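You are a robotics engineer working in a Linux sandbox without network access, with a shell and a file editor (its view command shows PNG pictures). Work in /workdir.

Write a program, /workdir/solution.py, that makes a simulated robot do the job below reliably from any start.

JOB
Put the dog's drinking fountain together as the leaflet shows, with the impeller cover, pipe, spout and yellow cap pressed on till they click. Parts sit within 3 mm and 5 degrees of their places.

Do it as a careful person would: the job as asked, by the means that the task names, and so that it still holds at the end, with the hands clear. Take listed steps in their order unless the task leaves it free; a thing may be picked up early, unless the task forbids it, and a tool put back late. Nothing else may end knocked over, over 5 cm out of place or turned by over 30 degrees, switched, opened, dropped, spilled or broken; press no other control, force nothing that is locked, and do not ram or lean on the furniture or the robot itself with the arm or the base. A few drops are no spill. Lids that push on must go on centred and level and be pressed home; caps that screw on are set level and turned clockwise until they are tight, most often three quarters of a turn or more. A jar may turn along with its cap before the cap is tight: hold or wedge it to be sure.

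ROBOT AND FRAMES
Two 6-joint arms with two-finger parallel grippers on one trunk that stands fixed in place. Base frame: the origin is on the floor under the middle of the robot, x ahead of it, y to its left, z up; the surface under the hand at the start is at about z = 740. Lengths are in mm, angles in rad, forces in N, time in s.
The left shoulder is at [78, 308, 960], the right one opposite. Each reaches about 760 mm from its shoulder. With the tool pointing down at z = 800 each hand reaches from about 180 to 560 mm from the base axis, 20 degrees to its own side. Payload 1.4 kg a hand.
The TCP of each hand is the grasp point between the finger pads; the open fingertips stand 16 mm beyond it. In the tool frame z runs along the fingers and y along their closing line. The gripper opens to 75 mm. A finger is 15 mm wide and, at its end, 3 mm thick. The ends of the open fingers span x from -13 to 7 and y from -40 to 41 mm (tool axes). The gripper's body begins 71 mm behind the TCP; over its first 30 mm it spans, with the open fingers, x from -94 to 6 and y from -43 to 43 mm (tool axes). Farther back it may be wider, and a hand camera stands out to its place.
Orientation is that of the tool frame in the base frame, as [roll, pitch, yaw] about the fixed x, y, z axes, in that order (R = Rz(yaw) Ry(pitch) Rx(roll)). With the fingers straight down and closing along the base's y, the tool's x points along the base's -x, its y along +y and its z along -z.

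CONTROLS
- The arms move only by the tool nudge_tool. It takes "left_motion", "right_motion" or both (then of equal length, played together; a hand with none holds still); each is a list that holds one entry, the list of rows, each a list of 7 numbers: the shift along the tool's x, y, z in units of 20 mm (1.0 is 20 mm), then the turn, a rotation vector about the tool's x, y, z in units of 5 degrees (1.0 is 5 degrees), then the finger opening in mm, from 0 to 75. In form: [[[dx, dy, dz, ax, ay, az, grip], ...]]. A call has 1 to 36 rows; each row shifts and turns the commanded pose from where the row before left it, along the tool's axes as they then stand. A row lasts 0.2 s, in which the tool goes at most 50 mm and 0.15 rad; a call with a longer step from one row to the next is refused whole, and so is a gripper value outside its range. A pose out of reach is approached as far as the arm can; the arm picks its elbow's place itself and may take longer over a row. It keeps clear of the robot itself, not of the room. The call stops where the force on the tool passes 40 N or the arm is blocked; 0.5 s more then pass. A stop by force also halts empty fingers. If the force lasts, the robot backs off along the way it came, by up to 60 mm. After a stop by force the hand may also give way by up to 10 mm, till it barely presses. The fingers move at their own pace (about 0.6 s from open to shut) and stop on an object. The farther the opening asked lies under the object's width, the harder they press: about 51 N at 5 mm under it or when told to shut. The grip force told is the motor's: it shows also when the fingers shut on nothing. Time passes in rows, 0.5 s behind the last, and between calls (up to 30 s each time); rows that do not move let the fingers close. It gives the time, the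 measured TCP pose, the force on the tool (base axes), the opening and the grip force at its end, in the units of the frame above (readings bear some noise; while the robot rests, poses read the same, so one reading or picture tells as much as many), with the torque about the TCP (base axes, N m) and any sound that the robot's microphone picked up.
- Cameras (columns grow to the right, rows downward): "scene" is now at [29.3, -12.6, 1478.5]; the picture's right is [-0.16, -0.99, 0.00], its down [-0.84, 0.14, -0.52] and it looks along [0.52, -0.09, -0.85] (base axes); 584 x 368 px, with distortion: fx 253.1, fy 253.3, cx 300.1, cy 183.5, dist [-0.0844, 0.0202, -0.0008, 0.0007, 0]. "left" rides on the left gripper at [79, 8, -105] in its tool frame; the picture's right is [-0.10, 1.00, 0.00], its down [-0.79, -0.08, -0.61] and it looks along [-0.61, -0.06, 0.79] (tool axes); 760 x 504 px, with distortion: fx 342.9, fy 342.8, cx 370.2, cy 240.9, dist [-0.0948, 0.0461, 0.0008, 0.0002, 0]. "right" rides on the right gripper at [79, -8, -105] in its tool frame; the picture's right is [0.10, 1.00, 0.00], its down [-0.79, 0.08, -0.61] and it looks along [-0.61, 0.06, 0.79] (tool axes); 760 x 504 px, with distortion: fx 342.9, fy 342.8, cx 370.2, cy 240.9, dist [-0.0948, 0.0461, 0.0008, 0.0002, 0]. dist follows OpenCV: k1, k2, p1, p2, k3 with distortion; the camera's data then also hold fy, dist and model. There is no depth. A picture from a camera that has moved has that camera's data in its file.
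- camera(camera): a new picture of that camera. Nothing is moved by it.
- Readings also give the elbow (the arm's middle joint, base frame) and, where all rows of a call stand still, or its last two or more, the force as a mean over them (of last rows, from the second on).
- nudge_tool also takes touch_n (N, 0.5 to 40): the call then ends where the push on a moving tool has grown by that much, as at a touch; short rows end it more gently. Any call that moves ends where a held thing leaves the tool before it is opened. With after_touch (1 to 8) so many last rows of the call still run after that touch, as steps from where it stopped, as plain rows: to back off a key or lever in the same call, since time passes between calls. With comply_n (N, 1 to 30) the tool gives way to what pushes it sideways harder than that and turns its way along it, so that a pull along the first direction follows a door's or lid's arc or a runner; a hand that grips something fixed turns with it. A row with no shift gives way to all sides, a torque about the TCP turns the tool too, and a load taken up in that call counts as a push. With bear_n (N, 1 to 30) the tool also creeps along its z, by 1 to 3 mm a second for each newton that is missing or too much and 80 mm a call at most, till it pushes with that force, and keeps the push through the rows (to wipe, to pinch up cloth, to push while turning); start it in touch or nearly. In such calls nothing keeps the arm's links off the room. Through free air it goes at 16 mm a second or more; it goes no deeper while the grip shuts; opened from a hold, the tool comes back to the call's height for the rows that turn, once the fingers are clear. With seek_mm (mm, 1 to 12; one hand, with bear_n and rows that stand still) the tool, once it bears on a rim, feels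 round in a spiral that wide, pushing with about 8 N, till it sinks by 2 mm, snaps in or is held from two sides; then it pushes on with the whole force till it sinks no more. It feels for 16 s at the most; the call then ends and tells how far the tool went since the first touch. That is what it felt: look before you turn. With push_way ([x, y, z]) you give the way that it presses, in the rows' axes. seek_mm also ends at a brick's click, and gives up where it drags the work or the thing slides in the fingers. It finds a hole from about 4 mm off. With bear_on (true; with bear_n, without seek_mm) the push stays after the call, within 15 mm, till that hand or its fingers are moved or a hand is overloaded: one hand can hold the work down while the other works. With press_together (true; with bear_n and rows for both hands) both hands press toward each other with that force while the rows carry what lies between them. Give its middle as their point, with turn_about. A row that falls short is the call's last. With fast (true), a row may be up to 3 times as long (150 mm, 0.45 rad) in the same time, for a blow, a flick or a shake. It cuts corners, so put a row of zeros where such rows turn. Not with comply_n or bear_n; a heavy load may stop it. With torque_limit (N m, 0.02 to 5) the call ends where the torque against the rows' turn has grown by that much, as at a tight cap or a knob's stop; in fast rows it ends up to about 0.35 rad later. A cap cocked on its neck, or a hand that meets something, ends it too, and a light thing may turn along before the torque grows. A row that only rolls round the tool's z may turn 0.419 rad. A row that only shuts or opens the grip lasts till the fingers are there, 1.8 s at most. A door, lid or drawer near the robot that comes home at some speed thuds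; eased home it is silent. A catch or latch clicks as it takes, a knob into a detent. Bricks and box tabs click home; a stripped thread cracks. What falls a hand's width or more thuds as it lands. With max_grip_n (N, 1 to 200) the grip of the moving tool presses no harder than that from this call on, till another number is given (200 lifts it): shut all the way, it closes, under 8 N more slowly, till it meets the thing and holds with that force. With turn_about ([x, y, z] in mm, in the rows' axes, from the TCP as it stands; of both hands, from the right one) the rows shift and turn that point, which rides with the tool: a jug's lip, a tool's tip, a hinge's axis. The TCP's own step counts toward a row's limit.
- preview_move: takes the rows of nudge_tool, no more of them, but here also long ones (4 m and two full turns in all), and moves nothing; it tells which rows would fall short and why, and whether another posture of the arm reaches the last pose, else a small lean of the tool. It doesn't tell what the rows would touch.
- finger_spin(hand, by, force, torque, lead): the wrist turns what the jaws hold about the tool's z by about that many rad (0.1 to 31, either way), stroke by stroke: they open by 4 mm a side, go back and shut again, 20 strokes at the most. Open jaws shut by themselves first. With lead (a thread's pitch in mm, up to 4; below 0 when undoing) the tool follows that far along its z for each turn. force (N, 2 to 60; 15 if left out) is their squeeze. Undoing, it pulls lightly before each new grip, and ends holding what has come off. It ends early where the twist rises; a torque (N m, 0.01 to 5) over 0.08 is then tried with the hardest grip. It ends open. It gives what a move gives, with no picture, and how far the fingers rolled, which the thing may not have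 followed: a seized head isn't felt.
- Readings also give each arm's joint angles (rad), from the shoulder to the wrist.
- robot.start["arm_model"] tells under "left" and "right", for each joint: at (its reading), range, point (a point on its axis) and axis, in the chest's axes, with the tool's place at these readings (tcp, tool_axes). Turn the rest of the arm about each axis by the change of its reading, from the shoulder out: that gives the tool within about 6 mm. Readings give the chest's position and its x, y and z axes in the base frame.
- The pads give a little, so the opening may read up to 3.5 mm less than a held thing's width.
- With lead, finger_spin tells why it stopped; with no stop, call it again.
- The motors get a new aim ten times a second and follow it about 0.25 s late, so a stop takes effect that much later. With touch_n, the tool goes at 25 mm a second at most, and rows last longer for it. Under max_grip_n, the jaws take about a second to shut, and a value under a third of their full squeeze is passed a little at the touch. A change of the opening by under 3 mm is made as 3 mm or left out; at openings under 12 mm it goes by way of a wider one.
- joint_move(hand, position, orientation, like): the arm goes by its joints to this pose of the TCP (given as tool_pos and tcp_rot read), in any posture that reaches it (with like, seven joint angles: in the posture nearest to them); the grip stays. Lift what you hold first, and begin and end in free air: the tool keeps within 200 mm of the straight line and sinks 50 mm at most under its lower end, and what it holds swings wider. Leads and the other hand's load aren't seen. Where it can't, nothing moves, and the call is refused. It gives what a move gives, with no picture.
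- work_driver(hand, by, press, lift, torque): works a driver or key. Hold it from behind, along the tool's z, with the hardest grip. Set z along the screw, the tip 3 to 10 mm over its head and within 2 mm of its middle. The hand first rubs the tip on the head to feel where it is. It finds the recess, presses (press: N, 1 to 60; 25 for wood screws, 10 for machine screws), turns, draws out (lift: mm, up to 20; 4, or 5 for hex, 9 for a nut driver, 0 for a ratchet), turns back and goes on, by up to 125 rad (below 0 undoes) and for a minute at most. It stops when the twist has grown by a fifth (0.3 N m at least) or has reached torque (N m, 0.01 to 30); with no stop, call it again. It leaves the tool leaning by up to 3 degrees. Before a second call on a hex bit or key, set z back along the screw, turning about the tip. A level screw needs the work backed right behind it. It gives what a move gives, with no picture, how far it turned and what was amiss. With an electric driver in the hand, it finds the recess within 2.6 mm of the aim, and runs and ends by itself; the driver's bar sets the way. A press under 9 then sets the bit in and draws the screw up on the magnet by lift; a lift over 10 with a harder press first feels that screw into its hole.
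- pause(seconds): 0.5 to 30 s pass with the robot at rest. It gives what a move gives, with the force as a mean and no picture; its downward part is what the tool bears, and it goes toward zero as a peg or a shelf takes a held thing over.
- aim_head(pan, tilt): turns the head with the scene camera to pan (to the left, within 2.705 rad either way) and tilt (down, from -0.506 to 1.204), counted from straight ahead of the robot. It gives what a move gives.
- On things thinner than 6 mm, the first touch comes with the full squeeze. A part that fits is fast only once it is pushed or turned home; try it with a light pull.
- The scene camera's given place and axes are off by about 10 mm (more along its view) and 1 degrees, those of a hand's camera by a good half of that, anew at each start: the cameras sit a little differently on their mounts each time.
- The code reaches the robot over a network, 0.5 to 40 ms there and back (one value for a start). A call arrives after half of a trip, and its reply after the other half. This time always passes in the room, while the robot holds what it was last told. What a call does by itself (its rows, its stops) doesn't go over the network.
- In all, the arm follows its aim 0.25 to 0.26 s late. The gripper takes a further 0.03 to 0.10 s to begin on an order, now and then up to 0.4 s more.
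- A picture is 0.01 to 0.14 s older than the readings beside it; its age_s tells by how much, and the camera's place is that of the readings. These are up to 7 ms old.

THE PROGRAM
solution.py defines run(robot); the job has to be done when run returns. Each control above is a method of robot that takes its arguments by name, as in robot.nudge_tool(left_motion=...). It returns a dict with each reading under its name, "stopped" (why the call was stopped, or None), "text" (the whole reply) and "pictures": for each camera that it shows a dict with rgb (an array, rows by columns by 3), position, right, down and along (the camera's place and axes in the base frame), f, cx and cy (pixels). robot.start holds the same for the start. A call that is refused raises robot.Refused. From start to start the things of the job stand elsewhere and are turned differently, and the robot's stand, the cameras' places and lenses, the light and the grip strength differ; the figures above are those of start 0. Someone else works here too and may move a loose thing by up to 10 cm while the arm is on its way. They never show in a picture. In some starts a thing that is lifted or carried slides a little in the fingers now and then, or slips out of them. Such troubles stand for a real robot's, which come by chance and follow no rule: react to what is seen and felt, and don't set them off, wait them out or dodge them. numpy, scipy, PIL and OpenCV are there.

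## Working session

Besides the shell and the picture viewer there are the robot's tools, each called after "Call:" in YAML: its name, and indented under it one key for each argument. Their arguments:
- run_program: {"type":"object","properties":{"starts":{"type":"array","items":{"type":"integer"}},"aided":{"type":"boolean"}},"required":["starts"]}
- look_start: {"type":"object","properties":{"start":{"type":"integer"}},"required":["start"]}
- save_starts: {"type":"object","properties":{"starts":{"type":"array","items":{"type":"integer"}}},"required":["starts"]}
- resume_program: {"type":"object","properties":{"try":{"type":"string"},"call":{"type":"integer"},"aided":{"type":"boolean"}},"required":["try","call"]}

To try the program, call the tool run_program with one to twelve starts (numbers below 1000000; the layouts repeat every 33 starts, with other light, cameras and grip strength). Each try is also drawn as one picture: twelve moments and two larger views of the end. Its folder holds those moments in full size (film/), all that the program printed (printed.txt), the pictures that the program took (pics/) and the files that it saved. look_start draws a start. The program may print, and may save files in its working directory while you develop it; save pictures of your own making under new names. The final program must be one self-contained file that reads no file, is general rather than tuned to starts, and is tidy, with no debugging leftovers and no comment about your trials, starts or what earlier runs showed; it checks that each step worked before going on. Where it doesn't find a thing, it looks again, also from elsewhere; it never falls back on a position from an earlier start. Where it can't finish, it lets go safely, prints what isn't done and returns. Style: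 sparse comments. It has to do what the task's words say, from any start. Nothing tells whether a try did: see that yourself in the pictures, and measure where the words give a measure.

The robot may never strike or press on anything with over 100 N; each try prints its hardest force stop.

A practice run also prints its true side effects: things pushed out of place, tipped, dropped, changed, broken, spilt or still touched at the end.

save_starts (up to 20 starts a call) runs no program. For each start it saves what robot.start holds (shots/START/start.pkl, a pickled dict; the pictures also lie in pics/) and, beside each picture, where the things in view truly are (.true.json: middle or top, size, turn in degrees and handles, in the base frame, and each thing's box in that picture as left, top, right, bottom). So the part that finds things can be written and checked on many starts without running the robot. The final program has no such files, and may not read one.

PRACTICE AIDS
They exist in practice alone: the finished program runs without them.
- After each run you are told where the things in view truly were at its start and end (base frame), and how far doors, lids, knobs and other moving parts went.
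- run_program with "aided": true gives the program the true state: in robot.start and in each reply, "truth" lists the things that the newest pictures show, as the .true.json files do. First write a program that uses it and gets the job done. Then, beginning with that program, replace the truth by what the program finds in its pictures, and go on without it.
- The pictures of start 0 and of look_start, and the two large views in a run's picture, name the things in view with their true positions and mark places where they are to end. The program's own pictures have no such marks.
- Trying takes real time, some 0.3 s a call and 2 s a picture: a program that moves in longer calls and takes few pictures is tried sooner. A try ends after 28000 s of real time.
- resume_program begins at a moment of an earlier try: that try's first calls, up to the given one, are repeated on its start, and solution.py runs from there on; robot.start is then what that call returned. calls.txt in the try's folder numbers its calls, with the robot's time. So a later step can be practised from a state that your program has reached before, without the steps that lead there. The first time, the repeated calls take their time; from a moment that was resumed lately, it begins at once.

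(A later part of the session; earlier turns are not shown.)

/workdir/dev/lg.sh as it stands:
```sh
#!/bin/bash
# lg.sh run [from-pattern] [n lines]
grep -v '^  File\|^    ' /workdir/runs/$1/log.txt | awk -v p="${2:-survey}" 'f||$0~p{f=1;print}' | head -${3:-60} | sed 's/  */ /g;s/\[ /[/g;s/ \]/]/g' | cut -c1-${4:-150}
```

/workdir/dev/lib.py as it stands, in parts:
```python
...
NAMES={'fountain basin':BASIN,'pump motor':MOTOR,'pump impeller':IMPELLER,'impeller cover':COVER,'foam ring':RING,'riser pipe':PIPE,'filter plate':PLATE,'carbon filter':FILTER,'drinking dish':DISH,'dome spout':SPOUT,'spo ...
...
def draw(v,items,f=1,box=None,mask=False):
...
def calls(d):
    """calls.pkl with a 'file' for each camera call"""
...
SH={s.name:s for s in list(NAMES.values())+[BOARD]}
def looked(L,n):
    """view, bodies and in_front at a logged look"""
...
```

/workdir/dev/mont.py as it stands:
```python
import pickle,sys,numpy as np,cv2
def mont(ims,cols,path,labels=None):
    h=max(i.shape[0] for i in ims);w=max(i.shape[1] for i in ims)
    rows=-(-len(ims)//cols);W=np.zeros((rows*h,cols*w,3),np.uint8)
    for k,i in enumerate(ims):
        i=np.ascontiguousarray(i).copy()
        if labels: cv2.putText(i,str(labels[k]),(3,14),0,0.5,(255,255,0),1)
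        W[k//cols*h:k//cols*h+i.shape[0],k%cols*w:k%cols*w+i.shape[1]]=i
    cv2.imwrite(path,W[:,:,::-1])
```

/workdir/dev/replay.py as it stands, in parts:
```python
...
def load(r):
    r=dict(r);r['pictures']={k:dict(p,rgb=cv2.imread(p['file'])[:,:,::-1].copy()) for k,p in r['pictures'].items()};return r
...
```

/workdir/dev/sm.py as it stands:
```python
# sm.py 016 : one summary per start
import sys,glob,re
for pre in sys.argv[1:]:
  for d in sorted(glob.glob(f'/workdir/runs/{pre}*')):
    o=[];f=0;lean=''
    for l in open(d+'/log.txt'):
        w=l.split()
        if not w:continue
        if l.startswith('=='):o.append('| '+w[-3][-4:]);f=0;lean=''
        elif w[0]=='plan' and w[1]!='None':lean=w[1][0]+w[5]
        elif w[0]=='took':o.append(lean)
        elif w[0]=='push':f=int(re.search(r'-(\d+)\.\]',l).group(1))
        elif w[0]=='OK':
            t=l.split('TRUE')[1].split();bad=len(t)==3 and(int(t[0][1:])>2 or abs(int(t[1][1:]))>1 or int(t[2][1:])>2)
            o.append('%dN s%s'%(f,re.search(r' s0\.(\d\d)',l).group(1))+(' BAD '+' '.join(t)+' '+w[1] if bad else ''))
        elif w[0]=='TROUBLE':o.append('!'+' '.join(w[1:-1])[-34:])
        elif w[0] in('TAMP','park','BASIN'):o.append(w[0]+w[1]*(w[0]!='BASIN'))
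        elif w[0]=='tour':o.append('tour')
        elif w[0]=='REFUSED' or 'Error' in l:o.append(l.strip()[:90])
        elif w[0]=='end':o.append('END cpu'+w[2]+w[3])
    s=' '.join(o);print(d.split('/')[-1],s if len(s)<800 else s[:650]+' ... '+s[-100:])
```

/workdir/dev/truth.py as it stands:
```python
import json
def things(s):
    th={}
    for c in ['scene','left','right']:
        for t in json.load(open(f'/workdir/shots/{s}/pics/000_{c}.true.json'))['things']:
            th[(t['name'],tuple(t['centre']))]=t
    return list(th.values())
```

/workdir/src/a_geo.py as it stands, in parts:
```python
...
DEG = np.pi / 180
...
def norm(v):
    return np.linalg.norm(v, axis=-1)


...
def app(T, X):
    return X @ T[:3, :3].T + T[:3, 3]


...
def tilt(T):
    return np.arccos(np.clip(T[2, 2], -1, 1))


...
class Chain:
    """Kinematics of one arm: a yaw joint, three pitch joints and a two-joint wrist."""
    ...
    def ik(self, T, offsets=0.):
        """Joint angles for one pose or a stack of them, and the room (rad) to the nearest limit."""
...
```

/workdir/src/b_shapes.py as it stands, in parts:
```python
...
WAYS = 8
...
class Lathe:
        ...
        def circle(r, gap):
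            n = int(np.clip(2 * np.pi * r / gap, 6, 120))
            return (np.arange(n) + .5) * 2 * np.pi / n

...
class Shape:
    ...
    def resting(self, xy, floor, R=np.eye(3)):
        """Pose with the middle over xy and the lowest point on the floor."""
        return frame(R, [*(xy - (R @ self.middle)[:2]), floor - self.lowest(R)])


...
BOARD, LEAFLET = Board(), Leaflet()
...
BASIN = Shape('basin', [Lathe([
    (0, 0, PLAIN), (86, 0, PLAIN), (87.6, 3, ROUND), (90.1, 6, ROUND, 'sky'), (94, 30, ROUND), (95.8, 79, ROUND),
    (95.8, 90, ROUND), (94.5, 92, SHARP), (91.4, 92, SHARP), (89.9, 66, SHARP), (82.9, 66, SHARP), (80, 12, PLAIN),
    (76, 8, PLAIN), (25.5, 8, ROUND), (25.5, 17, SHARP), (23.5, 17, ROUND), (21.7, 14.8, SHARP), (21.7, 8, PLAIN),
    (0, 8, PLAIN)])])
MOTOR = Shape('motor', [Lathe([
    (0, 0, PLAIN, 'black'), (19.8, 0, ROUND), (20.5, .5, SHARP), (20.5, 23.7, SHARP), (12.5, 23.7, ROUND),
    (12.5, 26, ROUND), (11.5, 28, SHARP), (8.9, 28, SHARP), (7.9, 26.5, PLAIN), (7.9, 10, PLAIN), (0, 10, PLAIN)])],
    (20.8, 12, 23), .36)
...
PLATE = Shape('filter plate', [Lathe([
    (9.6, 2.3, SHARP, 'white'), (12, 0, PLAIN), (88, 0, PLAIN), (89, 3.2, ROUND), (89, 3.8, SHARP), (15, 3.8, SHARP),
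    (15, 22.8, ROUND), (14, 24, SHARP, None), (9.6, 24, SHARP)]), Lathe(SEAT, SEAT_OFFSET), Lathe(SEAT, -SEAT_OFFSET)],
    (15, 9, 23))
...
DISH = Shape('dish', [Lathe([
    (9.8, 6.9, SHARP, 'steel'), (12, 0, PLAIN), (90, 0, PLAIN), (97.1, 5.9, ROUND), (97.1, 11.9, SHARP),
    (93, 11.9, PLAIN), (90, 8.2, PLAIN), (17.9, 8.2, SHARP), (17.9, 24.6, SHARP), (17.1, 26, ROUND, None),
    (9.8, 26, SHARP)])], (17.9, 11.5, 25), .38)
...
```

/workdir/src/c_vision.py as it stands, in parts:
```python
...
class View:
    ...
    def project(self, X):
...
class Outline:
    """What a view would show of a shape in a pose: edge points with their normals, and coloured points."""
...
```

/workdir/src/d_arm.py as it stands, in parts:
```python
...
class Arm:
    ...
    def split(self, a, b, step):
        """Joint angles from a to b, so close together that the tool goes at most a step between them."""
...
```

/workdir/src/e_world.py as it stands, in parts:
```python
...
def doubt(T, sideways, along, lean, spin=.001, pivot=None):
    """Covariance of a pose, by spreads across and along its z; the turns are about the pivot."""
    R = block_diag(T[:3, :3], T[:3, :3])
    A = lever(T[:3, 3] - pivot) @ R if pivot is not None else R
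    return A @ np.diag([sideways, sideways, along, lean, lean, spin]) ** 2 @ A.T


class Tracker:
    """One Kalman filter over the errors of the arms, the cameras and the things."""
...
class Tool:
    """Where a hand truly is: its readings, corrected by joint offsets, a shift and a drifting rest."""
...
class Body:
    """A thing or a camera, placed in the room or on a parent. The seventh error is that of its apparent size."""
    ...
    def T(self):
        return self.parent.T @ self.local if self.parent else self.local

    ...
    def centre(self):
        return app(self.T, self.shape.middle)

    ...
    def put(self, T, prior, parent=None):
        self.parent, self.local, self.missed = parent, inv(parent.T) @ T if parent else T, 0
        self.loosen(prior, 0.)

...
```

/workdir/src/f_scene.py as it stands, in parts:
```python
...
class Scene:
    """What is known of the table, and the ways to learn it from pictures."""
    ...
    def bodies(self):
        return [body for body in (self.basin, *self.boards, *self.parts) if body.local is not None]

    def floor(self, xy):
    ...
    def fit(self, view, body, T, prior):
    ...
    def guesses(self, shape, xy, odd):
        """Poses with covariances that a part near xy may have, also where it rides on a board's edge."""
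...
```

Call:
run_program:
  starts: [17,22,2,10]
  aided: true

```text
start 17: the program ran to its end; ended at 380 s after 390 calls; force stops 0; side effects: none; picture: runs/018_start17/film.png
truly, at the start (base frame, mm): fountain basin middle [383.0, -41.0, 786.0], turned 176.0 degrees; pump motor middle [271.0, 144.0, 763.0], turned 146.0 degrees; pump impeller middle [351.0, 246.0, 763.0], turned -65.0 degrees; foam ring middle [339.0, -207.0, 761.0], turned 153.0 degrees; filter plate middle [426.0, 381.0, 761.0], turned -81.0 degrees; carbon filter middle [273.0, 347.0, 758.0], turned 15.0 degrees; carbon filter middle [351.0, 142.0, 758.0], turned -125.0 degrees; drinking dish middle [322.0, -402.0, 762.0], turned -31.0 degrees; impeller cover middle [434.0, 237.0, 764.0], turned 44.0 degrees; riser pipe middle [495.0, 146.0, 788.0], turned -82.0 degrees; dome spout middle [481.0, -205.0, 763.0], turned -165.0 degrees; spout cap middle [491.0, -280.0, 757.0], turned -124.0 degrees; drying board middle [380.0, 240.0, 744.0], turned -82.0 degrees; drying board middle [376.0, -321.0, 744.0], turned -87.0 degrees; leaflet middle [671.0, 24.0, 873.0], turned -90.0 degrees
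truly, at the end (base frame, mm): fountain basin middle [381.0, -39.0, 786.0], turned 177.0 degrees; filter plate middle [381.0, -39.0, 818.0], turned -125.0 degrees; carbon filter middle [351.0, -80.0, 819.0], turned -157.0 degrees; drinking dish middle [381.0, -38.0, 839.0], turned 46.0 degrees; riser pipe middle [381.0, -38.0, 830.0], turned -105.0 degrees; dome spout middle [381.0, -38.0, 870.0], turned -145.0 degrees; spout cap middle [381.0, -38.0, 884.0], turned -87.0 degrees; drying board middle [376.0, -321.0, 744.0], turned -87.0 degrees; drying board middle [380.0, 240.0, 744.0], turned -82.0 degrees

start 22: the program ran to its end; ended at 376 s after 364 calls; force stops 0; side effects: none; picture: runs/018_start22/film.png
truly, at the start (base frame, mm): fountain basin middle [382.0, -36.0, 786.0], turned 54.0 degrees; pump motor middle [294.0, 145.0, 763.0], turned -90.0 degrees; pump impeller middle [299.0, 192.0, 763.0], turned 98.0 degrees; foam ring middle [297.0, -229.0, 761.0], turned -89.0 degrees; filter plate middle [467.0, 324.0, 761.0], turned -57.0 degrees; carbon filter middle [267.0, 378.0, 758.0], turned -66.0 degrees; carbon filter middle [299.0, 304.0, 758.0], turned 24.0 degrees; drinking dish middle [465.0, -439.0, 760.0], turned 85.0 degrees; impeller cover middle [446.0, 150.0, 764.0], turned 74.0 degrees; riser pipe middle [489.0, 140.0, 788.0], turned -90.0 degrees; dome spout middle [482.0, -222.0, 763.0], turned -89.0 degrees; spout cap middle [269.0, -330.0, 757.0], turned 23.0 degrees; drying board middle [389.0, 250.0, 744.0], turned -90.0 degrees; drying board middle [388.0, -328.0, 744.0], turned -89.0 degrees; leaflet middle [684.0, -52.0, 873.0], turned -93.0 degrees
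truly, at the end (base frame, mm): fountain basin middle [382.0, -36.0, 786.0], turned 54.0 degrees; filter plate middle [381.0, -35.0, 818.0], turned -100.0 degrees; carbon filter middle [372.0, -86.0, 819.0], turned 177.0 degrees; carbon filter middle [390.0, 17.0, 819.0], turned -15.0 degrees; drinking dish middle [381.0, -36.0, 839.0], turned 165.0 degrees; riser pipe middle [382.0, -35.0, 830.0], turned -110.0 degrees; dome spout middle [382.0, -35.0, 870.0], turned 31.0 degrees; spout cap middle [382.0, -35.0, 884.0], turned 115.0 degrees; drying board middle [388.0, -328.0, 744.0], turned -89.0 degrees; drying board middle [389.0, 250.0, 744.0], turned -90.0 degrees

start 2: the program ran to its end; ended at 551 s after 304 calls; force stops 0; side effects: none; picture: runs/018_start2/film.png
truly, at the start (base frame, mm): fountain basin middle [405.0, -82.0, 786.0], turned 24.0 degrees; pump motor middle [329.0, 115.0, 763.0], turned 140.0 degrees; pump impeller middle [460.0, 105.0, 763.0], turned 9.0 degrees; foam ring middle [337.0, -289.0, 759.0], turned 82.0 degrees; filter plate middle [539.0, 301.0, 761.0], turned -25.0 degrees; carbon filter middle [356.0, 301.0, 758.0], turned -5.0 degrees; carbon filter middle [373.0, 190.0, 758.0], turned -123.0 degrees; drinking dish middle [509.0, -502.0, 762.0], turned 31.0 degrees; impeller cover middle [549.0, 139.0, 764.0], turned 66.0 degrees; riser pipe middle [539.0, 90.0, 788.0], turned -90.0 degrees; dome spout middle [493.0, -303.0, 763.0], turned 114.0 degrees; spout cap middle [347.0, -405.0, 757.0], turned -114.0 degrees; drying board middle [469.0, -408.0, 744.0], turned -92.0 degrees; drying board middle [439.0, 200.0, 744.0], turned -90.0 degrees
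truly, at the end (base frame, mm): fountain basin middle [405.0, -82.0, 786.0], turned 24.0 degrees; pump motor middle [398.0, 400.0, 761.0], turned -58.0 degrees; pump impeller middle [460.0, 105.0, 763.0], turned 9.0 degrees; foam ring middle [337.0, -289.0, 759.0], turned 82.0 degrees; filter plate middle [539.0, 301.0, 761.0], turned -25.0 degrees; carbon filter middle [356.0, 301.0, 758.0], turned -5.0 degrees; carbon filter middle [373.0, 190.0, 758.0], turned -123.0 degrees; drinking dish middle [509.0, -502.0, 762.0], turned 31.0 degrees; impeller cover middle [549.0, 139.0, 764.0], turned 66.0 degrees; riser pipe middle [539.0, 90.0, 788.0], turned -90.0 degrees; dome spout middle [493.0, -303.0, 763.0], turned 114.0 degrees; spout cap middle [347.0, -405.0, 757.0], turned -114.0 degrees; drying board middle [469.0, -408.0, 744.0], turned -92.0 degrees; drying board middle [439.0, 200.0, 744.0], turned -90.0 degrees
Stopped (motor: stopped in row 3 (left hand): the held thing left the tool; the commanded pose is now the measured one). Not put on: motor, impeller, impeller cover, foam ring, pipe, filter plate, carbon filter, carbon filter, dish, spout, yellow cap

start 10: the program ran to its end; ended at 428 s after 426 calls; force stops 0; side effects: none; picture: runs/018_start10/film.png
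truly, at the start (base frame, mm): fountain basin middle [498.0, -131.0, 786.0], turned -102.0 degrees; pump motor middle [346.0, 52.0, 763.0], turned 131.0 degrees; pump impeller middle [411.0, 62.0, 763.0], turned -86.0 degrees; foam ring middle [360.0, -357.0, 760.0], turned 105.0 degrees; filter plate middle [525.0, 221.0, 761.0], turned -86.0 degrees; carbon filter middle [366.0, 267.0, 758.0], turned -172.0 degrees; carbon filter middle [379.0, 168.0, 758.0], turned 170.0 degrees; drinking dish middle [455.0, -561.0, 762.0], turned 160.0 degrees; impeller cover middle [471.0, 65.0, 764.0], turned -86.0 degrees; riser pipe middle [536.0, 69.0, 788.0], turned -86.0 degrees; dome spout middle [444.0, -380.0, 763.0], turned -97.0 degrees; spout cap middle [507.0, -383.0, 757.0], turned -169.0 degrees; drying board middle [429.0, 173.0, 744.0], turned -86.0 degrees
truly, at the end (base frame, mm): fountain basin middle [498.0, -131.0, 786.0], turned -102.0 degrees; filter plate middle [498.0, -132.0, 818.0], turned -119.0 degrees; carbon filter middle [524.0, -87.0, 819.0], turned 159.0 degrees; drinking dish middle [499.0, -132.0, 839.0], turned -147.0 degrees; riser pipe middle [498.0, -132.0, 830.0], turned -91.0 degrees; dome spout middle [498.0, -132.0, 870.0], turned -63.0 degrees; spout cap middle [498.0, -132.0, 884.0], turned -140.0 degrees; drying board middle [481.0, -477.0, 744.0], turned -87.0 degrees; drying board middle [429.0, 173.0, 744.0], turned -86.0 degrees
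```

```bash
cd /workdir; python3 dev/sm.py 018; dev/lg.sh 018_start2 survey 36 170
```

```text
018_start10 tour | otor r14 12N s41 | ller r14 park#58 r14 17N s66 | over r28 12N s59 | ring r14 r28 0N s86 | pipe l42 ! pose is now the measured one #202 ! pose is now the measured one #217 12N s70 | late l42 7N s68 | lter l35 7N s57 | lter r28 7N s64 | dish r14 0N s63 | pout r14 17N s78 | cap r14 17N s71 END cpu83#426
018_start17 tour | otor r14 12N s49 | ller l7 12N s78 | over l7 12N s74 | ring r0 0N s88 | pipe l7 17N s79 | late l14 12N s79 | lter l7 7N s76 | lter l7 0N s73 | dish r0 TAMP#274 TAMP#288 r0 7N s62 | pout r0 17N s77 | cap r0 17N s70 END cpu72#390
018_start2 tour | otor l151 park#34 l42 park#54 l151 park#73 l42 !d pose is now the measured one #94 l42 park#115 l151 park#135 l42 park#157 l151 park#177 l42 park#198 l151 park#217 l42 park#237 l151 park#256 l42 park#276 l151 park#294 ! pose is now the measured one #303 END cpu212#304
018_start22 tour | otor r14 12N s40 | ller l7 0N s79 | over l7 17N s62 | ring r0 0N s82 | pipe l7 17N s74 | late l14 12N s74 | lter l7 7N s80 | lter l14 7N s76 | dish r0 0N s56 | pout r0 17N s65 | cap r0 TAMP#349 17N s69 END cpu70#364
survey #21 t21 cpu 40 basin [405.3 -82.7 786.] t0.1 s0.60 true[-0.3 0.7 0.] t0; motor [329.4 115.5 763.] t0.5 s0.56 true[-0.4 -0.5 0.] t0; impeller [460.8 104.9 764.1] t1
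== motor #21 t21
 plan right cost 0.3 lean 14 seat
 look #24 t57 w53.5 motor [329.3 115.4 763.2] t0.7 s0.51 true[-0.3 -0.4 -0.2] t0 | boa65 mot51 imp54 cov63 pip62 pla61 fil75 fil70
 settle motor [328.9 115.1 760.] t178.2 s0.68 true[0.1 -0.1 3.] t0
 plan left cost 5.2 lean 151 [428.1 433.1 764.3]
 look #27 t73 w53.2 motor [328.7 115.3 759.6] t178.2 s0.71 true[0.3 -0.3 3.4] t0 | bas69 boa76 mot71 imp72 cov74 pip79 fil70
 settle motor [328.7 115.3 759.6] t178.2 s0.71 true[0.3 -0.3 3.4] t0
 plan left cost 5.4 lean 151 [392.1 397.1 764.3]
 look #29 t80 w53.2 motor [328.7 115.3 759.7] t178.2 s0.73 true[0.3 -0.3 3.3] t0 | boa68 mot73 imp65 fil81
 look #31 t81 w53.2 motor [328.8 115.3 759.6] t178.2 s0.73 true[0.2 -0.3 3.4] t0 | boa68 mot73 imp56 fil83
 took #32 t83 w41.4
 look #34 t84 w41.4 motor [328.4 114.4 781.6] t177.0 s0.66 true[0.6 -0.4 2.4] t0 | boa67 mot66 imp63 fil83
 park #34 t84 [392.1 397.1 764.3]
 look #37 t93 w41.1 motor [400.5 403.1 772.7] t101.0 s0.71 true[-3.5 -2.1 0.3] t77 | mot71 pla67 fil65
 slid #38 t94 F[0.5 0.6 1.4] miss [2.9 -0.2 2.9]
 relax #39 t95 F[0.5 1.2 0.8]
 release #39 t95
 look #43 t98 w49.1 motor [407.2 402.9 759.8] t113.9 s0.66 true[-12.2 -6.9 1.2] t90 | mot66!104 pla69
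 settle motor [407.2 402.9 759.8] t113.9 s0.66 true[-12.2 -6.9 1.2] t90
 plan left cost 2.5 lean 105 [391.9 397. 760.5]
 look #45 t106 w54.1 motor [401.9 400.8 749.6] t108.9 s0.36 true[-6.9 -4.8 11.4] t90 | boa75 mot36!116 cov67 pla71 fil61
 settle motor [395.7 396.3 762.2] t90.0 s0.68 true[-0.7 -0.3 -1.2] t90
 plan left cost 1.0 lean 42 [371.4 440. 744.8]
 look #47 t111 w54.1 motor [395.6 396.1 762.] t90.3 s0.69 true[-0.6 -0.1 -1.] t90 | mot69 pla68
 settle motor [395.6 396.1 762.] t90.3 s0.69 true[-0.6 -0.1 -1.] t90
 plan left cost 1.0 lean 42 [371.4 440. 744.8]
 look #49 t114 w54.1 motor [395.7 396.2 761.8] t90.6 s0.50 true[-0.7 -0.2 -0.8] t90 | mot50 pla53 fil80
 look #51 t115 w54.1 motor [395.5 396.3 761.9] t90.5 s0.46 true[-0.5 -0.3 -0.9] t90 | mot46 pla70 fil66
 took #52 t117 w40.9
 look #54 t118 w40.9 motor [393.1 396.1 782.] t89.7 s0.55 true[-0.1 0.9 -1.] t90 | mot55 pla50 fil65
 park #54 t118 [371.4 440. 744.8]
 look #57 t125 w40.9 motor [370.4 438.4 770.] t14.7 s0.63 true[-0.4 -0.4 -2.] t15 | boa85 mot63 fil82
 slid #58 t126 F[-0.6 -1.5 1.9] miss [2.1 0.1 4.6]
 relax #59 t126 F[1.4 0.9 -1.1]
 release #59 t126
```

```bash
cd /workdir && cat > dev/t44.py <<'E'
from lib import *
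# crops round a body at logged looks: run:n:name
ims=[];lab=[]
for a in sys.argv[1:]:
    d,ns,name=a.split(':');L=calls(d)
    for n in map(int,ns.split(',')):
        while '_state' not in L[n][2]:n+=1
        v,bs,front=looked(L,n);b=[b for b in bs if name in b.shape.name][0]
        c=app(b.T,b.shape.middle);u=v.project(c);r=max(1.7*b.shape.reach*v.focal[0]/norm(c-v.T[:3,3]),20);box=(u[0]-r,u[1]-r,u[0]+r,u[1]+r)
        o=Outline(v,b.shape,b.A,[x for x in bs if x is not b and x.shape is not BOARD],front if b.how=='held' else None)
        if os.environ.get('GAMMA'):v.rgb=(255*(v.rgb/255.)**.5).astype(np.uint8)
        ims+=[cv2.resize(draw(v,k,105/r,box),(210,210)) for k in ([],[o])];lab+=[f'{d[-3:]}:{n}','']
mont(ims,6,'out/a.png',lab)
E
GAMMA=1 OMP_NUM_THREADS=1 python3 dev/t44.py 018_start2:24,27,29,45,47,62:motor 018_start22:24,26:motor 018_start10:24:motor
```

```text
(no output)
```

View /workdir/out/a.png

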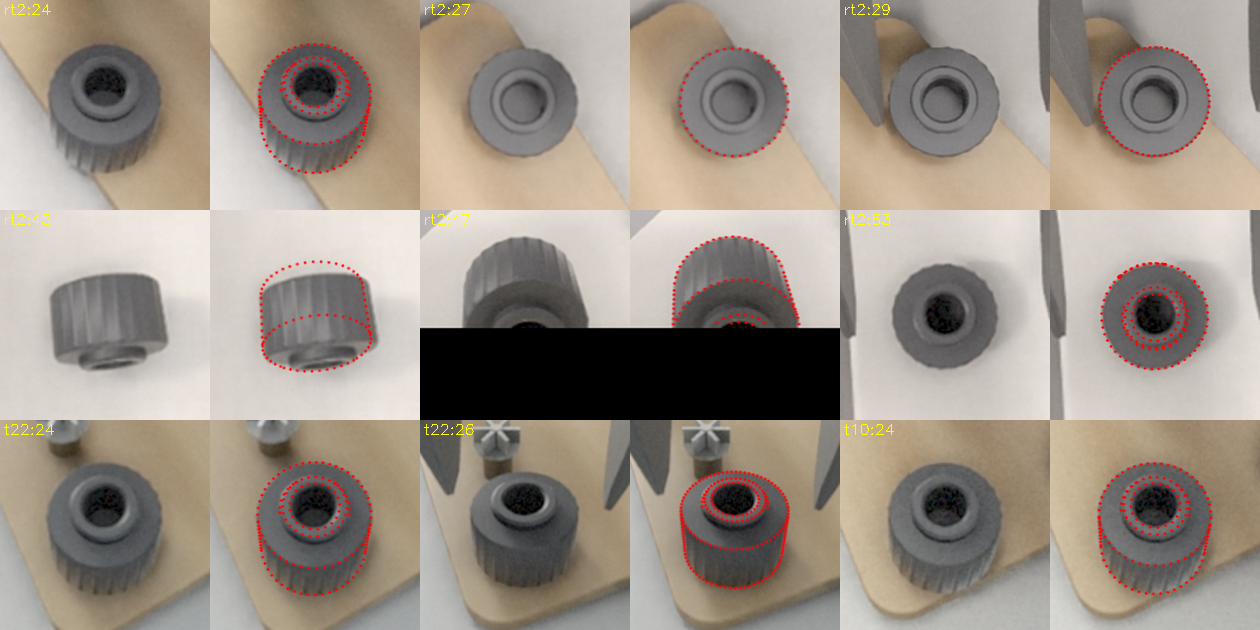

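```bash
cd /workdir && cat >> dev/lib.py <<'E'
def scene_at(L,n):
    """a Scene rebuilt from a logged look: scene, view, and truth by body"""
    v,bs,front=looked(L,n);st=L[n][2]['_state'];sc=Scene.__new__(Scene);sc.tracker=Tracker();h=v.hand=st['hand'];v.width=st['width']
    ch=Chain(L[0][2],h);t=Tool(sc.tracker,ch,ch.ik(st['tool'])[0]);sc.tracker.P*=1e-4;sc.tools={h:t};c=Body(sc.tracker);c.put(v.T,np.eye(6)*1e-8,t);sc.cameras={h:c}
    sc.boards=[];sc.parts=[];sc.leaflet=None;sc.white={h:st['white']};th=L[n][2].get('truth') or [];th=th.get('things',[]) if isinstance(th,dict) else th;tr={}
    for b in bs:
        B=Body(sc.tracker,b.shape);B.put(b.T,doubt(b.T,.7,.7,.01),t if b.how=='held' else sc.basin if b.how=='seated' else None);B.size=b.size;B.missed=b.missed;B.how=b.how
        if b.shape is BASIN:sc.basin=B
        else:(sc.boards if b.shape is BOARD else sc.parts).append(B)
        c=[x for x in th if NAMES.get(x['name']) is b.shape]
        if c:tr[B]=min(c,key=lambda x:norm(B.centre-x['centre']))
    return sc,v,tr
E
cat > dev/t45.py <<'E'
# collects upright/odd hypotheses with features, on looks with truth
from lib import *
def clutter(v,shape,T,others):
    o=Outline(v,shape,T,others,pixels=2.);u=o.u[o.edge]
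    if len(u)<10:return 0
    m=np.zeros(v.open.shape,np.uint8);cv2.fillConvexPoly(m,cv2.convexHull(np.rint(u).astype(np.int32)),1);m&=v.open;area=m.sum()
    for p in np.rint(u).astype(int):cv2.circle(m,tuple(map(int,p)),3,0,-1)
    return v.maps[:WAYS,m>0].max(0).sum()/255/max(area,1) if m.any() else 0
out=[];rng=np.random.default_rng(0)
for d in sys.argv[2:]:
    L=calls(d);cnt={}
    for n in range(len(L)):
        if '_state' not in L[n][2]:continue
        sc=None;st=L[n][2]['_state']
        if not any(how=='loose' and SH[name] not in(BASIN,BOARD) and norm(T[:3,3]-st['cam'][:3,3])<300 for name,T,s,how,m in st['bodies']):continue
        sc,v,tr=scene_at(L,n)
        for p in sc.parts:
            if p.parent or p not in tr or norm(p.centre-v.T[:3,3])>300 or norm(p.centre-tr[p]['centre'])>8 or p.shape in(PLATE,DISH):continue
            key=p.shape.name,tr[p]['tilt']//45
            if Outline(v,p.shape,p.T).share<.8 or cnt.get(key,0)>=(14 if p.shape is MOTOR else 5):continue
            cnt[key]=cnt.get(key,0)+1;xy=p.centre[:2];others=[b for b in sc.bodies() if b is not p and b.shape is not BOARD];usual=Outline(v,p.shape,p.shape.resting(xy,sc.floor(xy))).total;H=[]
            for odd in(False,True):
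                for T,prior in sc.guesses(p.shape,xy,odd):
                    f=sc.fit(v,p,T,prior)
                    if f.score>.2:H.append((tilt(f.T)/DEG,f.score,f.support,f.colour,f.total/usual,f.share,f.surprise,clutter(v,p.shape,f.T,others)))
            out.append((d,n,p.shape.name,tr[p]['tilt'],np.array(H)))
pickle.dump(out,open(sys.argv[1],'wb'));print(len(out))
E
(OMP_NUM_THREADS=1 python3 dev/t45.py out/h1.pkl 018_start2 018_start10 018_start17 016_start16 016_start17 & OMP_NUM_THREADS=1 python3 dev/t45.py out/h2.pkl 018_start22 016_start19 016_start22 015_start17 015_start22; wait)
cat > dev/t46.py <<'E'
from lib import *
D=[x for f in sorted(glob.glob('out/h[0-9].pkl')) for x in pickle.load(open(f,'rb')) if len(x[4])]
def ev(e,k,verbose=False):
    R={}
    for d,n,name,t,H in D:
        s=H[:,1]*np.minimum(H[:,4],1.3)**e*np.minimum(H[:,5]/.5,1)*(1-k*H[:,7])-.004*H[:,6]
        if name in('foam ring','pipe') and t>135:t=0
        good=abs(H[:,0]-t)<35
        if good.any() and (~good).any():R.setdefault((name[-5:],int(round(t/90))),[]).append((s[good].max()-s[~good].max())/s[good].max())
    print(e,k,' '.join('%s%d:%d/%d'%(*key,100*min(m),100*np.median(m)) for key,m in sorted(R.items())))
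for e,k in((.4,0),(.7,0),(.4,1),(.4,2),(.6,1.5),(.3,1.5)):ev(e,k)
R={}
for d,n,name,t,H in D:R.setdefault(name,[]).append(H[H[:,1].argmax(),7])
print({k:round(np.median(v),2) for k,v in R.items()})
E
python3 dev/t46.py
```

```text
159
170
0.4 0  ring0:-49/63 cover0:31/48 eller0:1/45 ilter0:15/36 motor0:-13/9 motor1:50/58 pipe0:43/61 spout0:12/38 w cap0:11/29
0.7 0  ring0:-49/63 cover0:29/50 eller0:-7/41 ilter0:22/43 motor0:3/24 motor1:58/63 pipe0:45/61 spout0:13/40 w cap0:8/30
0.4 1  ring0:-50/73 cover0:33/53 eller0:-9/40 ilter0:20/43 motor0:7/23 motor1:56/65 pipe0:27/54 spout0:12/44 w cap0:13/34
0.4 2  ring0:-53/86 cover0:36/58 eller0:-150/8 ilter0:27/53 motor0:17/39 motor1:58/65 pipe0:-143/33 spout0:13/54 w cap0:13/29
0.6 1.5  ring0:-51/81 cover0:33/56 eller0:-28/30 ilter0:28/51 motor0:20/38 motor1:60/65 pipe0:-10/42 spout0:13/49 w cap0:11/31
0.3 1.5  ring0:-52/82 cover0:35/55 eller0:-17/35 ilter0:21/45 motor0:7/27 motor1:57/66 pipe0:-9/41 spout0:12/49 w cap0:14/33
{'motor': np.float64(0.23), 'impeller': np.float64(0.36), 'carbon filter': np.float64(0.17), 'impeller cover': np.float64(0.25), 'pipe': np.float64(0.36), 'foam ring': np.float64(0.2), 'spout': np.float64(0.25), 'yellow cap': np.float64(0.19)}
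```

```bash
cd /workdir && cat >> dev/t46.py <<'E'
for d,n,name,t,H in D:
    if name=='foam ring' and abs(H[H[:,1].argmax(),0]-t)>35 and t<135:print(d,n,t,H[H[:,1].argmax()])
E
python3 dev/t46.py | tail -3; dev/lg.sh 018_start10 "== impeller #" 22 150;  dev/lg.sh 018_start10 "== foam" 30 150
```

```text
018_start10 152 26 [87.71  0.32  0.36  0.8   1.09  0.78 14.32  0.19]
018_start17 73 0 [79.98  0.62  0.76  0.7   1.01  0.11 16.44  0.01]
015_start17 86 0 [98.06  0.79  0.96  0.7   1.04  0.09 34.6   0.  ]
== impeller #47 t75
 plan right cost 0.4 lean 14 seat
 look #49 t78 w34.1 impeller [410.9 61.6 763.8] t0.4 s0.56 true[0.1 0.4 -0.8] t0 | bas73 boa59 imp56 cov52 pip60 pla69 fil68 fil73
 settle impeller [410.9 61.6 763.8] t0.4 s0.56 true[0.1 0.4 -0.8] t0
 plan right cost 0.4 lean 14 seat
 look #51 t80 w34.1 impeller [410.8 61.7 763.9] t0.5 s0.52 true[0.2 0.3 -0.9] t0 | boa58 imp52 cov54 pla71 fil60 fil72
 look #53 t81 w34.1 impeller [410.8 61.7 763.9] t0.4 s0.45 true[0.2 0.3 -0.9] t0 | boa54 imp45 cov46 pla71 fil54 fil72
 look #55 t82 w34.1 impeller [410.8 61.7 763.9] t0.5 s0.41 true[0.2 0.3 -0.9] t0 | boa51 imp41 cov60 pla69 fil51 fil70
 took #56 t84 w20.9
 look #58 t85 w20.9 impeller [411.5 61.9 785.2] t0.1 s0.74 true[-0.5 -0.9 0.8] t0 | boa56 imp74 cov58 pip68 pla69 fil61 fil75
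 park #58 t85
 look #61 t90 w20.9 impeller [341.1 -196.7 768.9] t0.2 s0.79 true[-0.1 0.7 1.1] t0 | boa55 boa72 imp79 cov71 rin78 pla66 fil64 fil73
 slid #62 t92 F[-1.3 -0.4 2.9] miss [-1.7 -1.4 0.8]
 relax #63 t93 F[-0.1 0.7 1.2]
 release #63 t93
 look #67 t96 w29.9 impeller [342. -197.8 754.2] t0.2 s0.57 true[0. 0.8 0.8] t0 | boa60 boa67 imp57 cov61 rin81 pla68 fil63 fil69 spo82 cap80
 settle impeller [342. -197.8 754.2] t0.2 s0.57 true[0. 0.8 0.8] t0
 plan right cost 0.4 lean 14 seat
 look #69 t97 w34.1 impeller [342.1 -197.8 754.1] t0.3 s0.54 true[-0.1 0.8 0.9] t0 | bas68 boa71 boa56 mot43 imp54 cov66 rin83 pla66 fil65 fil74 spo78
 settle impeller [342.1 -197.8 754.1] t0.3 s0.54 true[-0.1 0.8 0.9] t0
 plan right cost 0.4 lean 14 seat
 look #71 t99 w34.1 impeller [341.9 -197.8 754.4] t0.1 s0.56 true[0.1 0.8 0.6] t0 | boa51 boa64 imp56 cov67 rin79 pla63 fil71 fil72
== foam ring #123 t145
 plan right cost 0.7 lean 14 seat
 look #125 t148 w68.2 ring [359.2 -358.2 760.2] t17.5 s0.83 true[0.8 1.2 -0.2] t17 | bas60 boa76 cov58 rin83 dis70 spo66 cap75
 settle ring [359.2 -358.2 760.2] t17.5 s0.83 true[0.8 1.2 -0.2] t17
 plan right cost 0.7 lean 14 seat
 look #127 t150 w68.2 ring [359.2 -358.2 760.2] t17.5 s0.77 true[0.8 1.2 -0.2] t17 | bas80 boa62 rin77 dis73 spo72 cap68
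 look #129 t152 w68.2 ring [359.2 -358.3 760.3] t17.5 s0.75 true[0.8 1.3 -0.3] t17 | boa62 rin75 dis65 spo75 cap54
 took #130 t154 w49.3
 look #132 t155 w44.0 ring [359.3 -359.5 780.1] t18.0 s0.69 true[-0.3 1.5 -0.1] t17 | bas60 boa62 rin69 dis71 spo43 cap77
 look #134 t159 w44.0 ring [499.8 -134.8 883.6] t0.7 s0.71 true[2.2 1.8 3.4] t1 seat[6.7 -1.1 100.2] relerr[-3.6 -0.7 2.8] | bas36!71 boa51 mot34 cov5
 look #136 t160 w44.0 ring [491.8 -133.5 814.5] t0.6 s0.69 true[-1.8 -0.5 -1.5] t1 seat[-10.3 -3.4 31.2] relerr[1.3 0.4 -2.2] | bas36!208 boa45!54 cov
 look #138 t162 w44.0 ring [499.4 -131.1 807.9] t0.7 s0.68 true[-2.4 1.1 -0.9] t1 seat[-1.9 -0. 24.5] relerr[-0.2 1. -1.5] | bas54 cov40 rin68 pip67!2
 look #140 t163 w44.0 ring [502.2 -130.1 805.4] t0.1 s0.67 true[-2.2 1.1 -0.4] t0 seat[1.2 1.2 22.] relerr[-0.2 0.8 -1.] | bas54 mot30 cov41 rin67 pip
 look #142 t164 w44.0 ring [501.2 -130.8 804.5] t0.2 s0.68 true[-2.2 0.8 -0.5] t1 seat[0.2 0.7 21.1] relerr[-0.2 0.3 -1.1] | bas53 mot35 cov42 rin68 p
 slid #143 t165 F[-0.1 1.3 2.] w44.0 off[0. 1. 19.3] tilt0.2 miss [-0. 1. 2.3]
 relax #144 t166 F[-3. -1.1 -1.] w44.0 off[-0.2 2.3 19.6] tilt0.2
 look #145 t166 w44.0 ring [500.7 -129.8 803.4] t0.2 s0.69 true[-1.7 -0.2 -0.4] t0 seat[0.6 0.8 19.9] relerr[-0.5 0.2 -0.9] | bas53!29 mot33 cov43 rin
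 release #145 t166
 look #148 t168 w64.0 ring [500.4 -130.9 787.7] t0.1 s0.69 MISS1 true[-3.4 4.9 5.3] t26 seat[0. -0. 4.2] relerr[-1.9 5. 4.7] | bas58 cov39 pip69 pla63
 recapture ring [498.5 -126.7 793.4] t26.0 s0.85 true[-1.5 0.7 -0.4] t26
 plan right cost 1.1 lean 28 seat
 look #150 t173 w68.2 ring [498.6 -126.7 793.8] t26.1 s0.88 true[-1.6 0.7 -0.8] t26 | bas57 cov59 rin88 fil88
 settle ring [498.6 -126.7 793.8] t26.1 s0.88 true[-1.6 0.7 -0.8] t26
 plan right cost 1.1 lean 28 seat
 look #152 t175 w68.2 ring [498.5 -126.8 793.5] t26.0 s0.81 true[-1.5 0.8 -0.5] t26 | bas48 cov62 rin81
 look #154 t176 w68.2 ring [498.5 -126.9 793.2] t26.0 s0.75 true[-1.5 0.9 -0.2] t26 | bas47 mot38 cov66 rin75
 look #156 t178 w68.2 ring [498.6 -126.9 793.2] t26.0 s0.77 true[-1.6 0.9 -0.2] t26 | bas49 mot42 cov67 rin77
 took #157 t180 w54.1
 look #159 t181 w53.9 ring [499.9 -126.4 815.5] t24.1 s0.79 true[-1.9 0.4 -1.5] t23 seat[1.8 0.7 33.1] relerr[0.4 1. -2.1] | bas54 mot33 cov55 rin79
 look #161 t186 w53.9 ring [502.3 -129.4 881.] t2.2 s0.70 true[-1.3 0.4 -1.] t2 seat[2.8 2.3 97.6] relerr[0.7 1. -1.6] | bas63 cov66 rin70!41 pip63 pl
```

```bash
cd /workdir && dev/lg.sh 018_start10 "look #161" 13 135; dev/lg.sh 018_start10 "== pipe" 42 150 | tail -30; dev/lg.sh 018_start17 "== dish" 45 140 | tail -36
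```

```text
 look #161 t186 w53.9 ring [502.3 -129.4 881.] t2.2 s0.70 true[-1.3 0.4 -1.] t2 seat[2.8 2.3 97.6] relerr[0.7 1. -1.6] | bas63 cov66 ri
 look #163 t188 w53.9 ring [500.2 -132.8 816.] t0.3 s0.77 true[-1.2 -0.2 -0.] t0 seat[0.3 -1.3 32.6] relerr[0.8 0.3 -0.6] | bas56 mot40
 look #165 t188 w53.9 ring [500.5 -131.4 810.3] t0.2 s0.76 true[-1.5 -0.6 -0.3] t0 seat[1.2 -0.7 26.9] relerr[-0.1 0.8 -0.9] | bas55!24
 look #167 t190 w53.9 ring [499.4 -130.5 805.6] t0.2 s0.77 true[-1.4 -0.5 -0.6] t0 seat[-0.9 0.3 22.2] relerr[1. 0.8 -1.2] | bas56!19 m
 look #169 t191 w53.9 ring [499.9 -131. 804.7] t0.2 s0.78 true[-0.9 1. 0.3] t0 seat[0.8 1.1 21.3] relerr[0.3 1. -0.3] | bas55!16 mot43 
 look #171 t192 w53.9 ring [497.9 -132. 802.2] t0.2 s0.76 true[-0.9 -0. -0.2] t0 seat[-1.1 0.1 18.8] relerr[0.2 0. -0.8] | bas53 mot37 
 slid #172 t193 F[-4.7 -2.2 0.3] w53.9 off[0.9 0.3 17.3] tilt0.1 miss [0.9 0.2 0.3]
 relax #173 t194 F[-1.8 -1.2 0.3] w53.9 off[1.6 1.5 18.5] tilt0.3
 look #174 t194 w53.9 ring [500.6 -131. 801.9] t0.3 s0.79 true[-0.6 0. 0.1] t0 seat[1.8 1.1 18.6] relerr[0.4 0. -0.6] | bas55 mot45 cov
 release #174 t194
 look #177 t196 w64.0 ring [498.9 -133.4 784.] t0.2 s0.86 true[-0.9 0.4 -0.] t0 seat[-0.2 -1.3 0.7] relerr[0.3 0.4 -0.7] | bas58 cov68 
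 recapture ring [498.9 -133.4 784.] t0.2 s0.86 true[-0.9 0.4 -0.] t0
 OK #177 t196 ring [498.9 -133.4 784.] t0.2 s0.86 true[-0.9 0.4 -0.] t0 [-0.2 -1.3 0.7] 87/97 TRUE r2 z0 t0
 look #196 t218 w16.5 pipe [498. -131.9 847.7] t0.1 s0.70 true[-0. -1.1 -0.7] t2 seat[-0.7 0.3 18.1] relerr[0.6 -1.3 -1.1] | bas50 boa71 cov61 rin84 p
 look #198 t218 w16.5 pipe [498.5 -131.8 845.5] t0.2 s0.70 true[0.5 -1.2 -0.5] t2 seat[-0.3 0.4 15.9] relerr[1.1 -1.4 -0.9] | bas49 boa71 cov61 rin83 
 slid #199 t220 F[0.1 0. 2.4] w16.5 off[5.4 -6.5 12.7] tilt1.9 miss [4.1 -5.2 14.]
 push [-0. -0. -7.] #200 t222 F[-0.8 2.1 11.3] w16.5 off[4.6 -6.9 11.1] tilt2.1
 push [-0. -0. -12.] #201 t223 F[-1.5 2.4 13.2] w16.5 off[3.6 -6. 9.4] tilt1.9
 #202 {'stopped': 'stopped in row 5 (left hand): the arm was blocked; the commanded pose is now the measured one'}
 TROUBLE stopped in row 5 (left hand): the arm was blocked; the commanded pose is now the measured one #202 t225
 look #203 t225 w16.5 pipe [508.1 -143.1 846.1] t3.8 s0.71 true[0.9 2.1 -1.1] t6 seat[11.5 -10.9 16.5] relerr[0.3 -0. -1.4] | bas57!31 boa62 cov66 rin
 look #205 t227 w16.5 pipe [490.1 -125.8 844.] t2.9 s0.74 true[-0.1 -1.2 -0.] t1 seat[-10. 6.4 14.5] relerr[0.4 -1.3 -0.4] | bas49!32 boa76 cov63 rin8
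 look #207 t228 w16.5 pipe [493.4 -129.4 844.7] t1.5 s0.73 true[1.6 1.4 -1.7] t1 seat[-5.2 5. 15.] relerr[1.6 -1.2 -2.] | bas52!63 boa66 cov72 rin82 p
 look #209 t229 w16.5 pipe [496.3 -129.7 841.5] t0.7 s0.72 true[-0.3 -1.3 -0.5] t2 seat[-2.9 2. 11.9] relerr[0.5 -0.8 -0.9] | bas51!30 boa68 cov66 rin
 look #211 t230 w16.5 pipe [497.6 -130.4 843.1] t0.6 s0.73 true[0.4 -0.6 -0.1] t2 seat[-1.3 1.4 13.5] relerr[1.2 -0. -0.5] | bas49 boa74 cov69 rin84 p
 look #213 t231 w16.5 pipe [497.7 -131.3 843.2] t0.4 s0.71 true[0.3 -1.7 -1.2] t2 seat[-1.3 0.1 13.6] relerr[1. -1.2 -1.6] | bas47 boa71 cov62 rin82 p
 slid #214 t233 F[-2.5 2.1 1.9] w16.5 off[5.8 -5.9 12.5] tilt2.3 miss [4.3 -4.1 13.7]
 push [-0. -0. -7.] #215 t234 F[-2.7 2.2 8.] w16.5 off[3.5 -6.4 10.6] tilt2.0
 push [-0. -0. -12.] #216 t236 F[-1.2 1.2 14.] w16.5 off[2.9 -6.4 9.2] tilt2.1
 #217 {'stopped': 'stopped in row 5 (left hand): the arm was blocked; the commanded pose is now the measured one'}
 TROUBLE stopped in row 5 (left hand): the arm was blocked; the commanded pose is now the measured one #217 t238
 look #218 t238 w16.5 pipe [506.5 -140.3 845.7] t4.5 s0.69 true[0.5 -0.7 -0.7] t7 seat[9.6 -10.8 16.1] relerr[0.4 -0.5 -0.9] | bas53 boa71 cov60 rin83
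 look #220 t240 w16.5 pipe [491.2 -125. 845.1] t2.9 s0.68 true[0.8 -1. -1.1] t1 seat[-9.2 7.9 15.5] relerr[0.6 -0.8 -1.4] | bas54 boa82 cov62 rin83 pi
 look #222 t241 w16.5 pipe [494. -127.7 845.3] t1.7 s0.72 true[1. -0.3 -1.3] t1 seat[-5.8 4.9 15.6] relerr[0.9 -0.2 -1.5] | bas54 boa74 cov58 rin81 pi
 look #224 t242 w16.5 pipe [496.2 -128.7 842.4] t1.0 s0.75 true[0.8 -1.3 -0.4] t1 seat[-3.2 3.6 12.6] relerr[0.6 -1.2 -0.6] | bas52 cov58 rin80 pip75 
 look #226 t243 w16.5 pipe [497.1 -130. 839.7] t0.6 s0.72 true[0.9 -1. -0.7] t2 seat[-2. 2.3 10.] relerr[0.7 -0.9 -1.] | bas57 cov56 rin83 pip72 dis56
 look #228 t244 w16.5 pipe [498.1 -131. 846.5] t0.6 s0.75 true[0.9 -1. -0.5] t2 seat[-1. 1.2 16.7] relerr[0.7 -0.9 -0.7] | bas53 cov53 rin81 pip75 dis
 slid #229 t246 F[3.4 -4.3 1.] w16.5 off[-0.4 2.7 2.6] tilt0.2 miss [-0.5 2.8 4.1]
 push [-0. -0. -7.] #230 t248 F[0.5 -1. 8.1] w16.5 off[-3. 2. 0.2] tilt0.1
 #231 {'heard': 'snap'}
 push [-0. -0. -12.] #231 t249 F[1.7 -1.7 12.6] w16.5 off[-4.9 2.8 -1.7] tilt0.3
 relax #232 t251 F[-2.6 2.6 -1.7] w16.5 off[-3.9 2.9 1.3] tilt0.5
 look #233 t251 w16.5 pipe [495.2 -128.8 831.] t0.3 s0.71 true[0.8 -0.2 -1.] t2 seat[-3.4 2.8 1.3] relerr[2.5 -1.9 -1.3] | bas62 rin79 pip71 dis62 spo
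 look #255 t274 w35.0 dish [380.1 -148.4 909.7] t0.4 s0.64 true[0.9 0.4 -0.7] t1 | boa48 dis64
 look #257 t276 w35.0 dish [382.7 -41.1 909.6] t0.1 s0.68 true[0.3 0.1 -0.6] t0 seat[0.9 -0.9 70.5] relerr[-1. 0.9 -0.5] | boa45 dis68 spo78
 look #259 t277 w35.0 dish [380.3 -42.4 892.9] t0.6 s0.67 true[0.7 -0.6 -0.9] t1 seat[-1.6 -2.3 53.8] relerr[-0.6 0.2 -0.8] | boa46 dis67 sp
 look #261 t278 w35.0 dish [381.5 -40.6 889.7] t0.1 s0.65 true[0.5 -0.4 -0.7] t0 seat[-0.3 -0.5 50.6] relerr[-0.9 0.4 -0.5] | boa45 dis65 sp
 look #263 t279 w35.0 dish [383.1 -40.7 883.5] t0.1 s0.65 true[-0.1 0.7 0.5] t0 seat[1.3 -0.6 44.4] relerr[-1.4 1.6 0.6] | boa50 dis65 spo70
 look #265 t280 w35.0 dish [381.4 -40.8 882.9] t0.1 s0.65 true[0.6 0.8 0.1] t0 seat[-0.4 -0.7 43.8] relerr[-0.7 1.6 0.2] | boa41 dis65 spo74
 slid #266 t281 F[0. 1.3 -0.8] w35.0 off[0.7 2. 31.5] tilt0.4 miss [0.5 1.9 1.5]
 look #267 t281 w35.0 dish [382.2 -38.8 870.5] t0.2 s0.65 true[0.8 -0.2 0.5] t0 seat[0.5 1.4 31.4] relerr[-0.6 0.6 0.6] | boa42 dis65 spo79
 slid #268 t283 F[-2.2 -2.3 -0.3] w35.0 off[-0.1 0.5 2.9] tilt0.2 miss [-0.1 0.6 4.4]
 push [-0. -0. -7.] #269 t284 F[0.5 0.5 0.] w35.3 off[-0.7 2. -2.7] tilt0.3
 relax #270 t285 F[-1.2 -1.4 -3.1] w35.3 off[-2.4 2.1 -2.1] tilt0.4
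 look #271 t285 w35.3 dish [380.7 -37.8 837.5] t0.2 s0.63 true[-0.7 -1.2 1.5] t0 seat[2.8 2. -1.6] relerr[-4. -2. 1.6] | boa42 pip56 dis63 s
 release #271 t285
 look #274 t288 w44.3 dish [381.2 -38.1 836.8] t0.3 s0.61 true[-0.2 -0.9 2.2] t0 seat[3. 1.7 -2.4] relerr[-3.2 -1.7 2.4] | boa42 pip68 dis61
 TAMP #274 t288
 look #277 t290 w44.3 dish [381.4 -38.2 836.4] t0.3 s0.63 true[-0.4 -0.8 2.6] t0 seat[3.1 1.9 -2.7] relerr[-3.3 -1.9 2.7] | boa48 pip73 dis6
 look #279 t291 w44.3 dish [381.3 -37.9 836.8] t0.3 s0.55 true[-0.3 -1.1 2.2] t0 seat[3.1 1.9 -2.3] relerr[-3.3 -1.9 2.3] | boa43 pip51 dis5
 look #281 t292 w44.3 dish [381.3 -37.8 837.1] t0.3 s0.53 true[-0.3 -1.2 1.9] t0 seat[3.1 1.9 -2.] relerr[-3.2 -1.9 2.] | boa38 pip53 dis53 
 slid #282 t293 F[-2.2 -3.1 1.5] miss [-0.9 0.5 1.4]
 push [-0. -0. -7.] #283 t294 F[1.4 1. 7.9]
 push [-0. -0. -12.] #284 t295 F[-0.2 0.1 10.7]
 push [-0. -0. -17.] #285 t296 F[-2.6 -1. 15.6]
 relax #286 t297 F[4.6 4.2 0.9]
 look #288 t298 w44.3 dish [380.2 -37.3 837.6] t0.2 s0.61 true[0.8 -1.7 1.4] t0 seat[2.9 1.8 -1.5] relerr[-3.1 -1.8 1.5] | boa56 pip56 dis61
 TAMP #288 t298
 look #291 t301 w44.3 dish [380.2 -38. 838.5] t0.2 s0.67 true[0.8 -1. 0.5] t0 seat[2.6 1.4 -0.6] relerr[-2.8 -1.4 0.6] | boa55 pip65 dis67 s
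 look #293 t302 w44.3 dish [380.4 -38.2 838.5] t0.2 s0.56 true[0.6 -0.8 0.5] t0 seat[2.6 1.1 -0.6] relerr[-2.8 -1.2 0.6] | boa57 pip54 dis56
 look #295 t303 w44.3 dish [380.5 -38.2 838.6] t0.3 s0.55 true[0.5 -0.8 0.4] t0 seat[2.6 1. -0.5] relerr[-2.8 -1.1 0.5] | boa46 pip58 dis55 
 slid #296 t304 F[0.7 -0.3 0.8] miss [0.5 0.6 1.7]
 push [-0. -0. -7.] #297 t305 F[2.1 2.7 7.2]
 push [-0. -0. -12.] #298 t306 F[-2.5 0.1 11.8]
 push [-0. -0. -17.] #299 t306 F[0.9 2.2 15.4]
 relax #300 t308 F[-3.2 -2.4 -0.7]
 look #302 t309 w44.3 dish [379.9 -38.2 839.1] t0.8 s0.61 true[1.1 -0.8 -0.1] t0 seat[2.6 0.8 -0.] relerr[-2.7 -1. 0.] | boa59 pip57 dis61 s
 plan right cost 0.1 lean 0 seat
 look #304 t310 w48.0 dish [380.5 -38.1 836.2] t0.5 s0.65 true[0.5 -0.9 2.8] t0 | boa51 pip75 dis65 spo75
```

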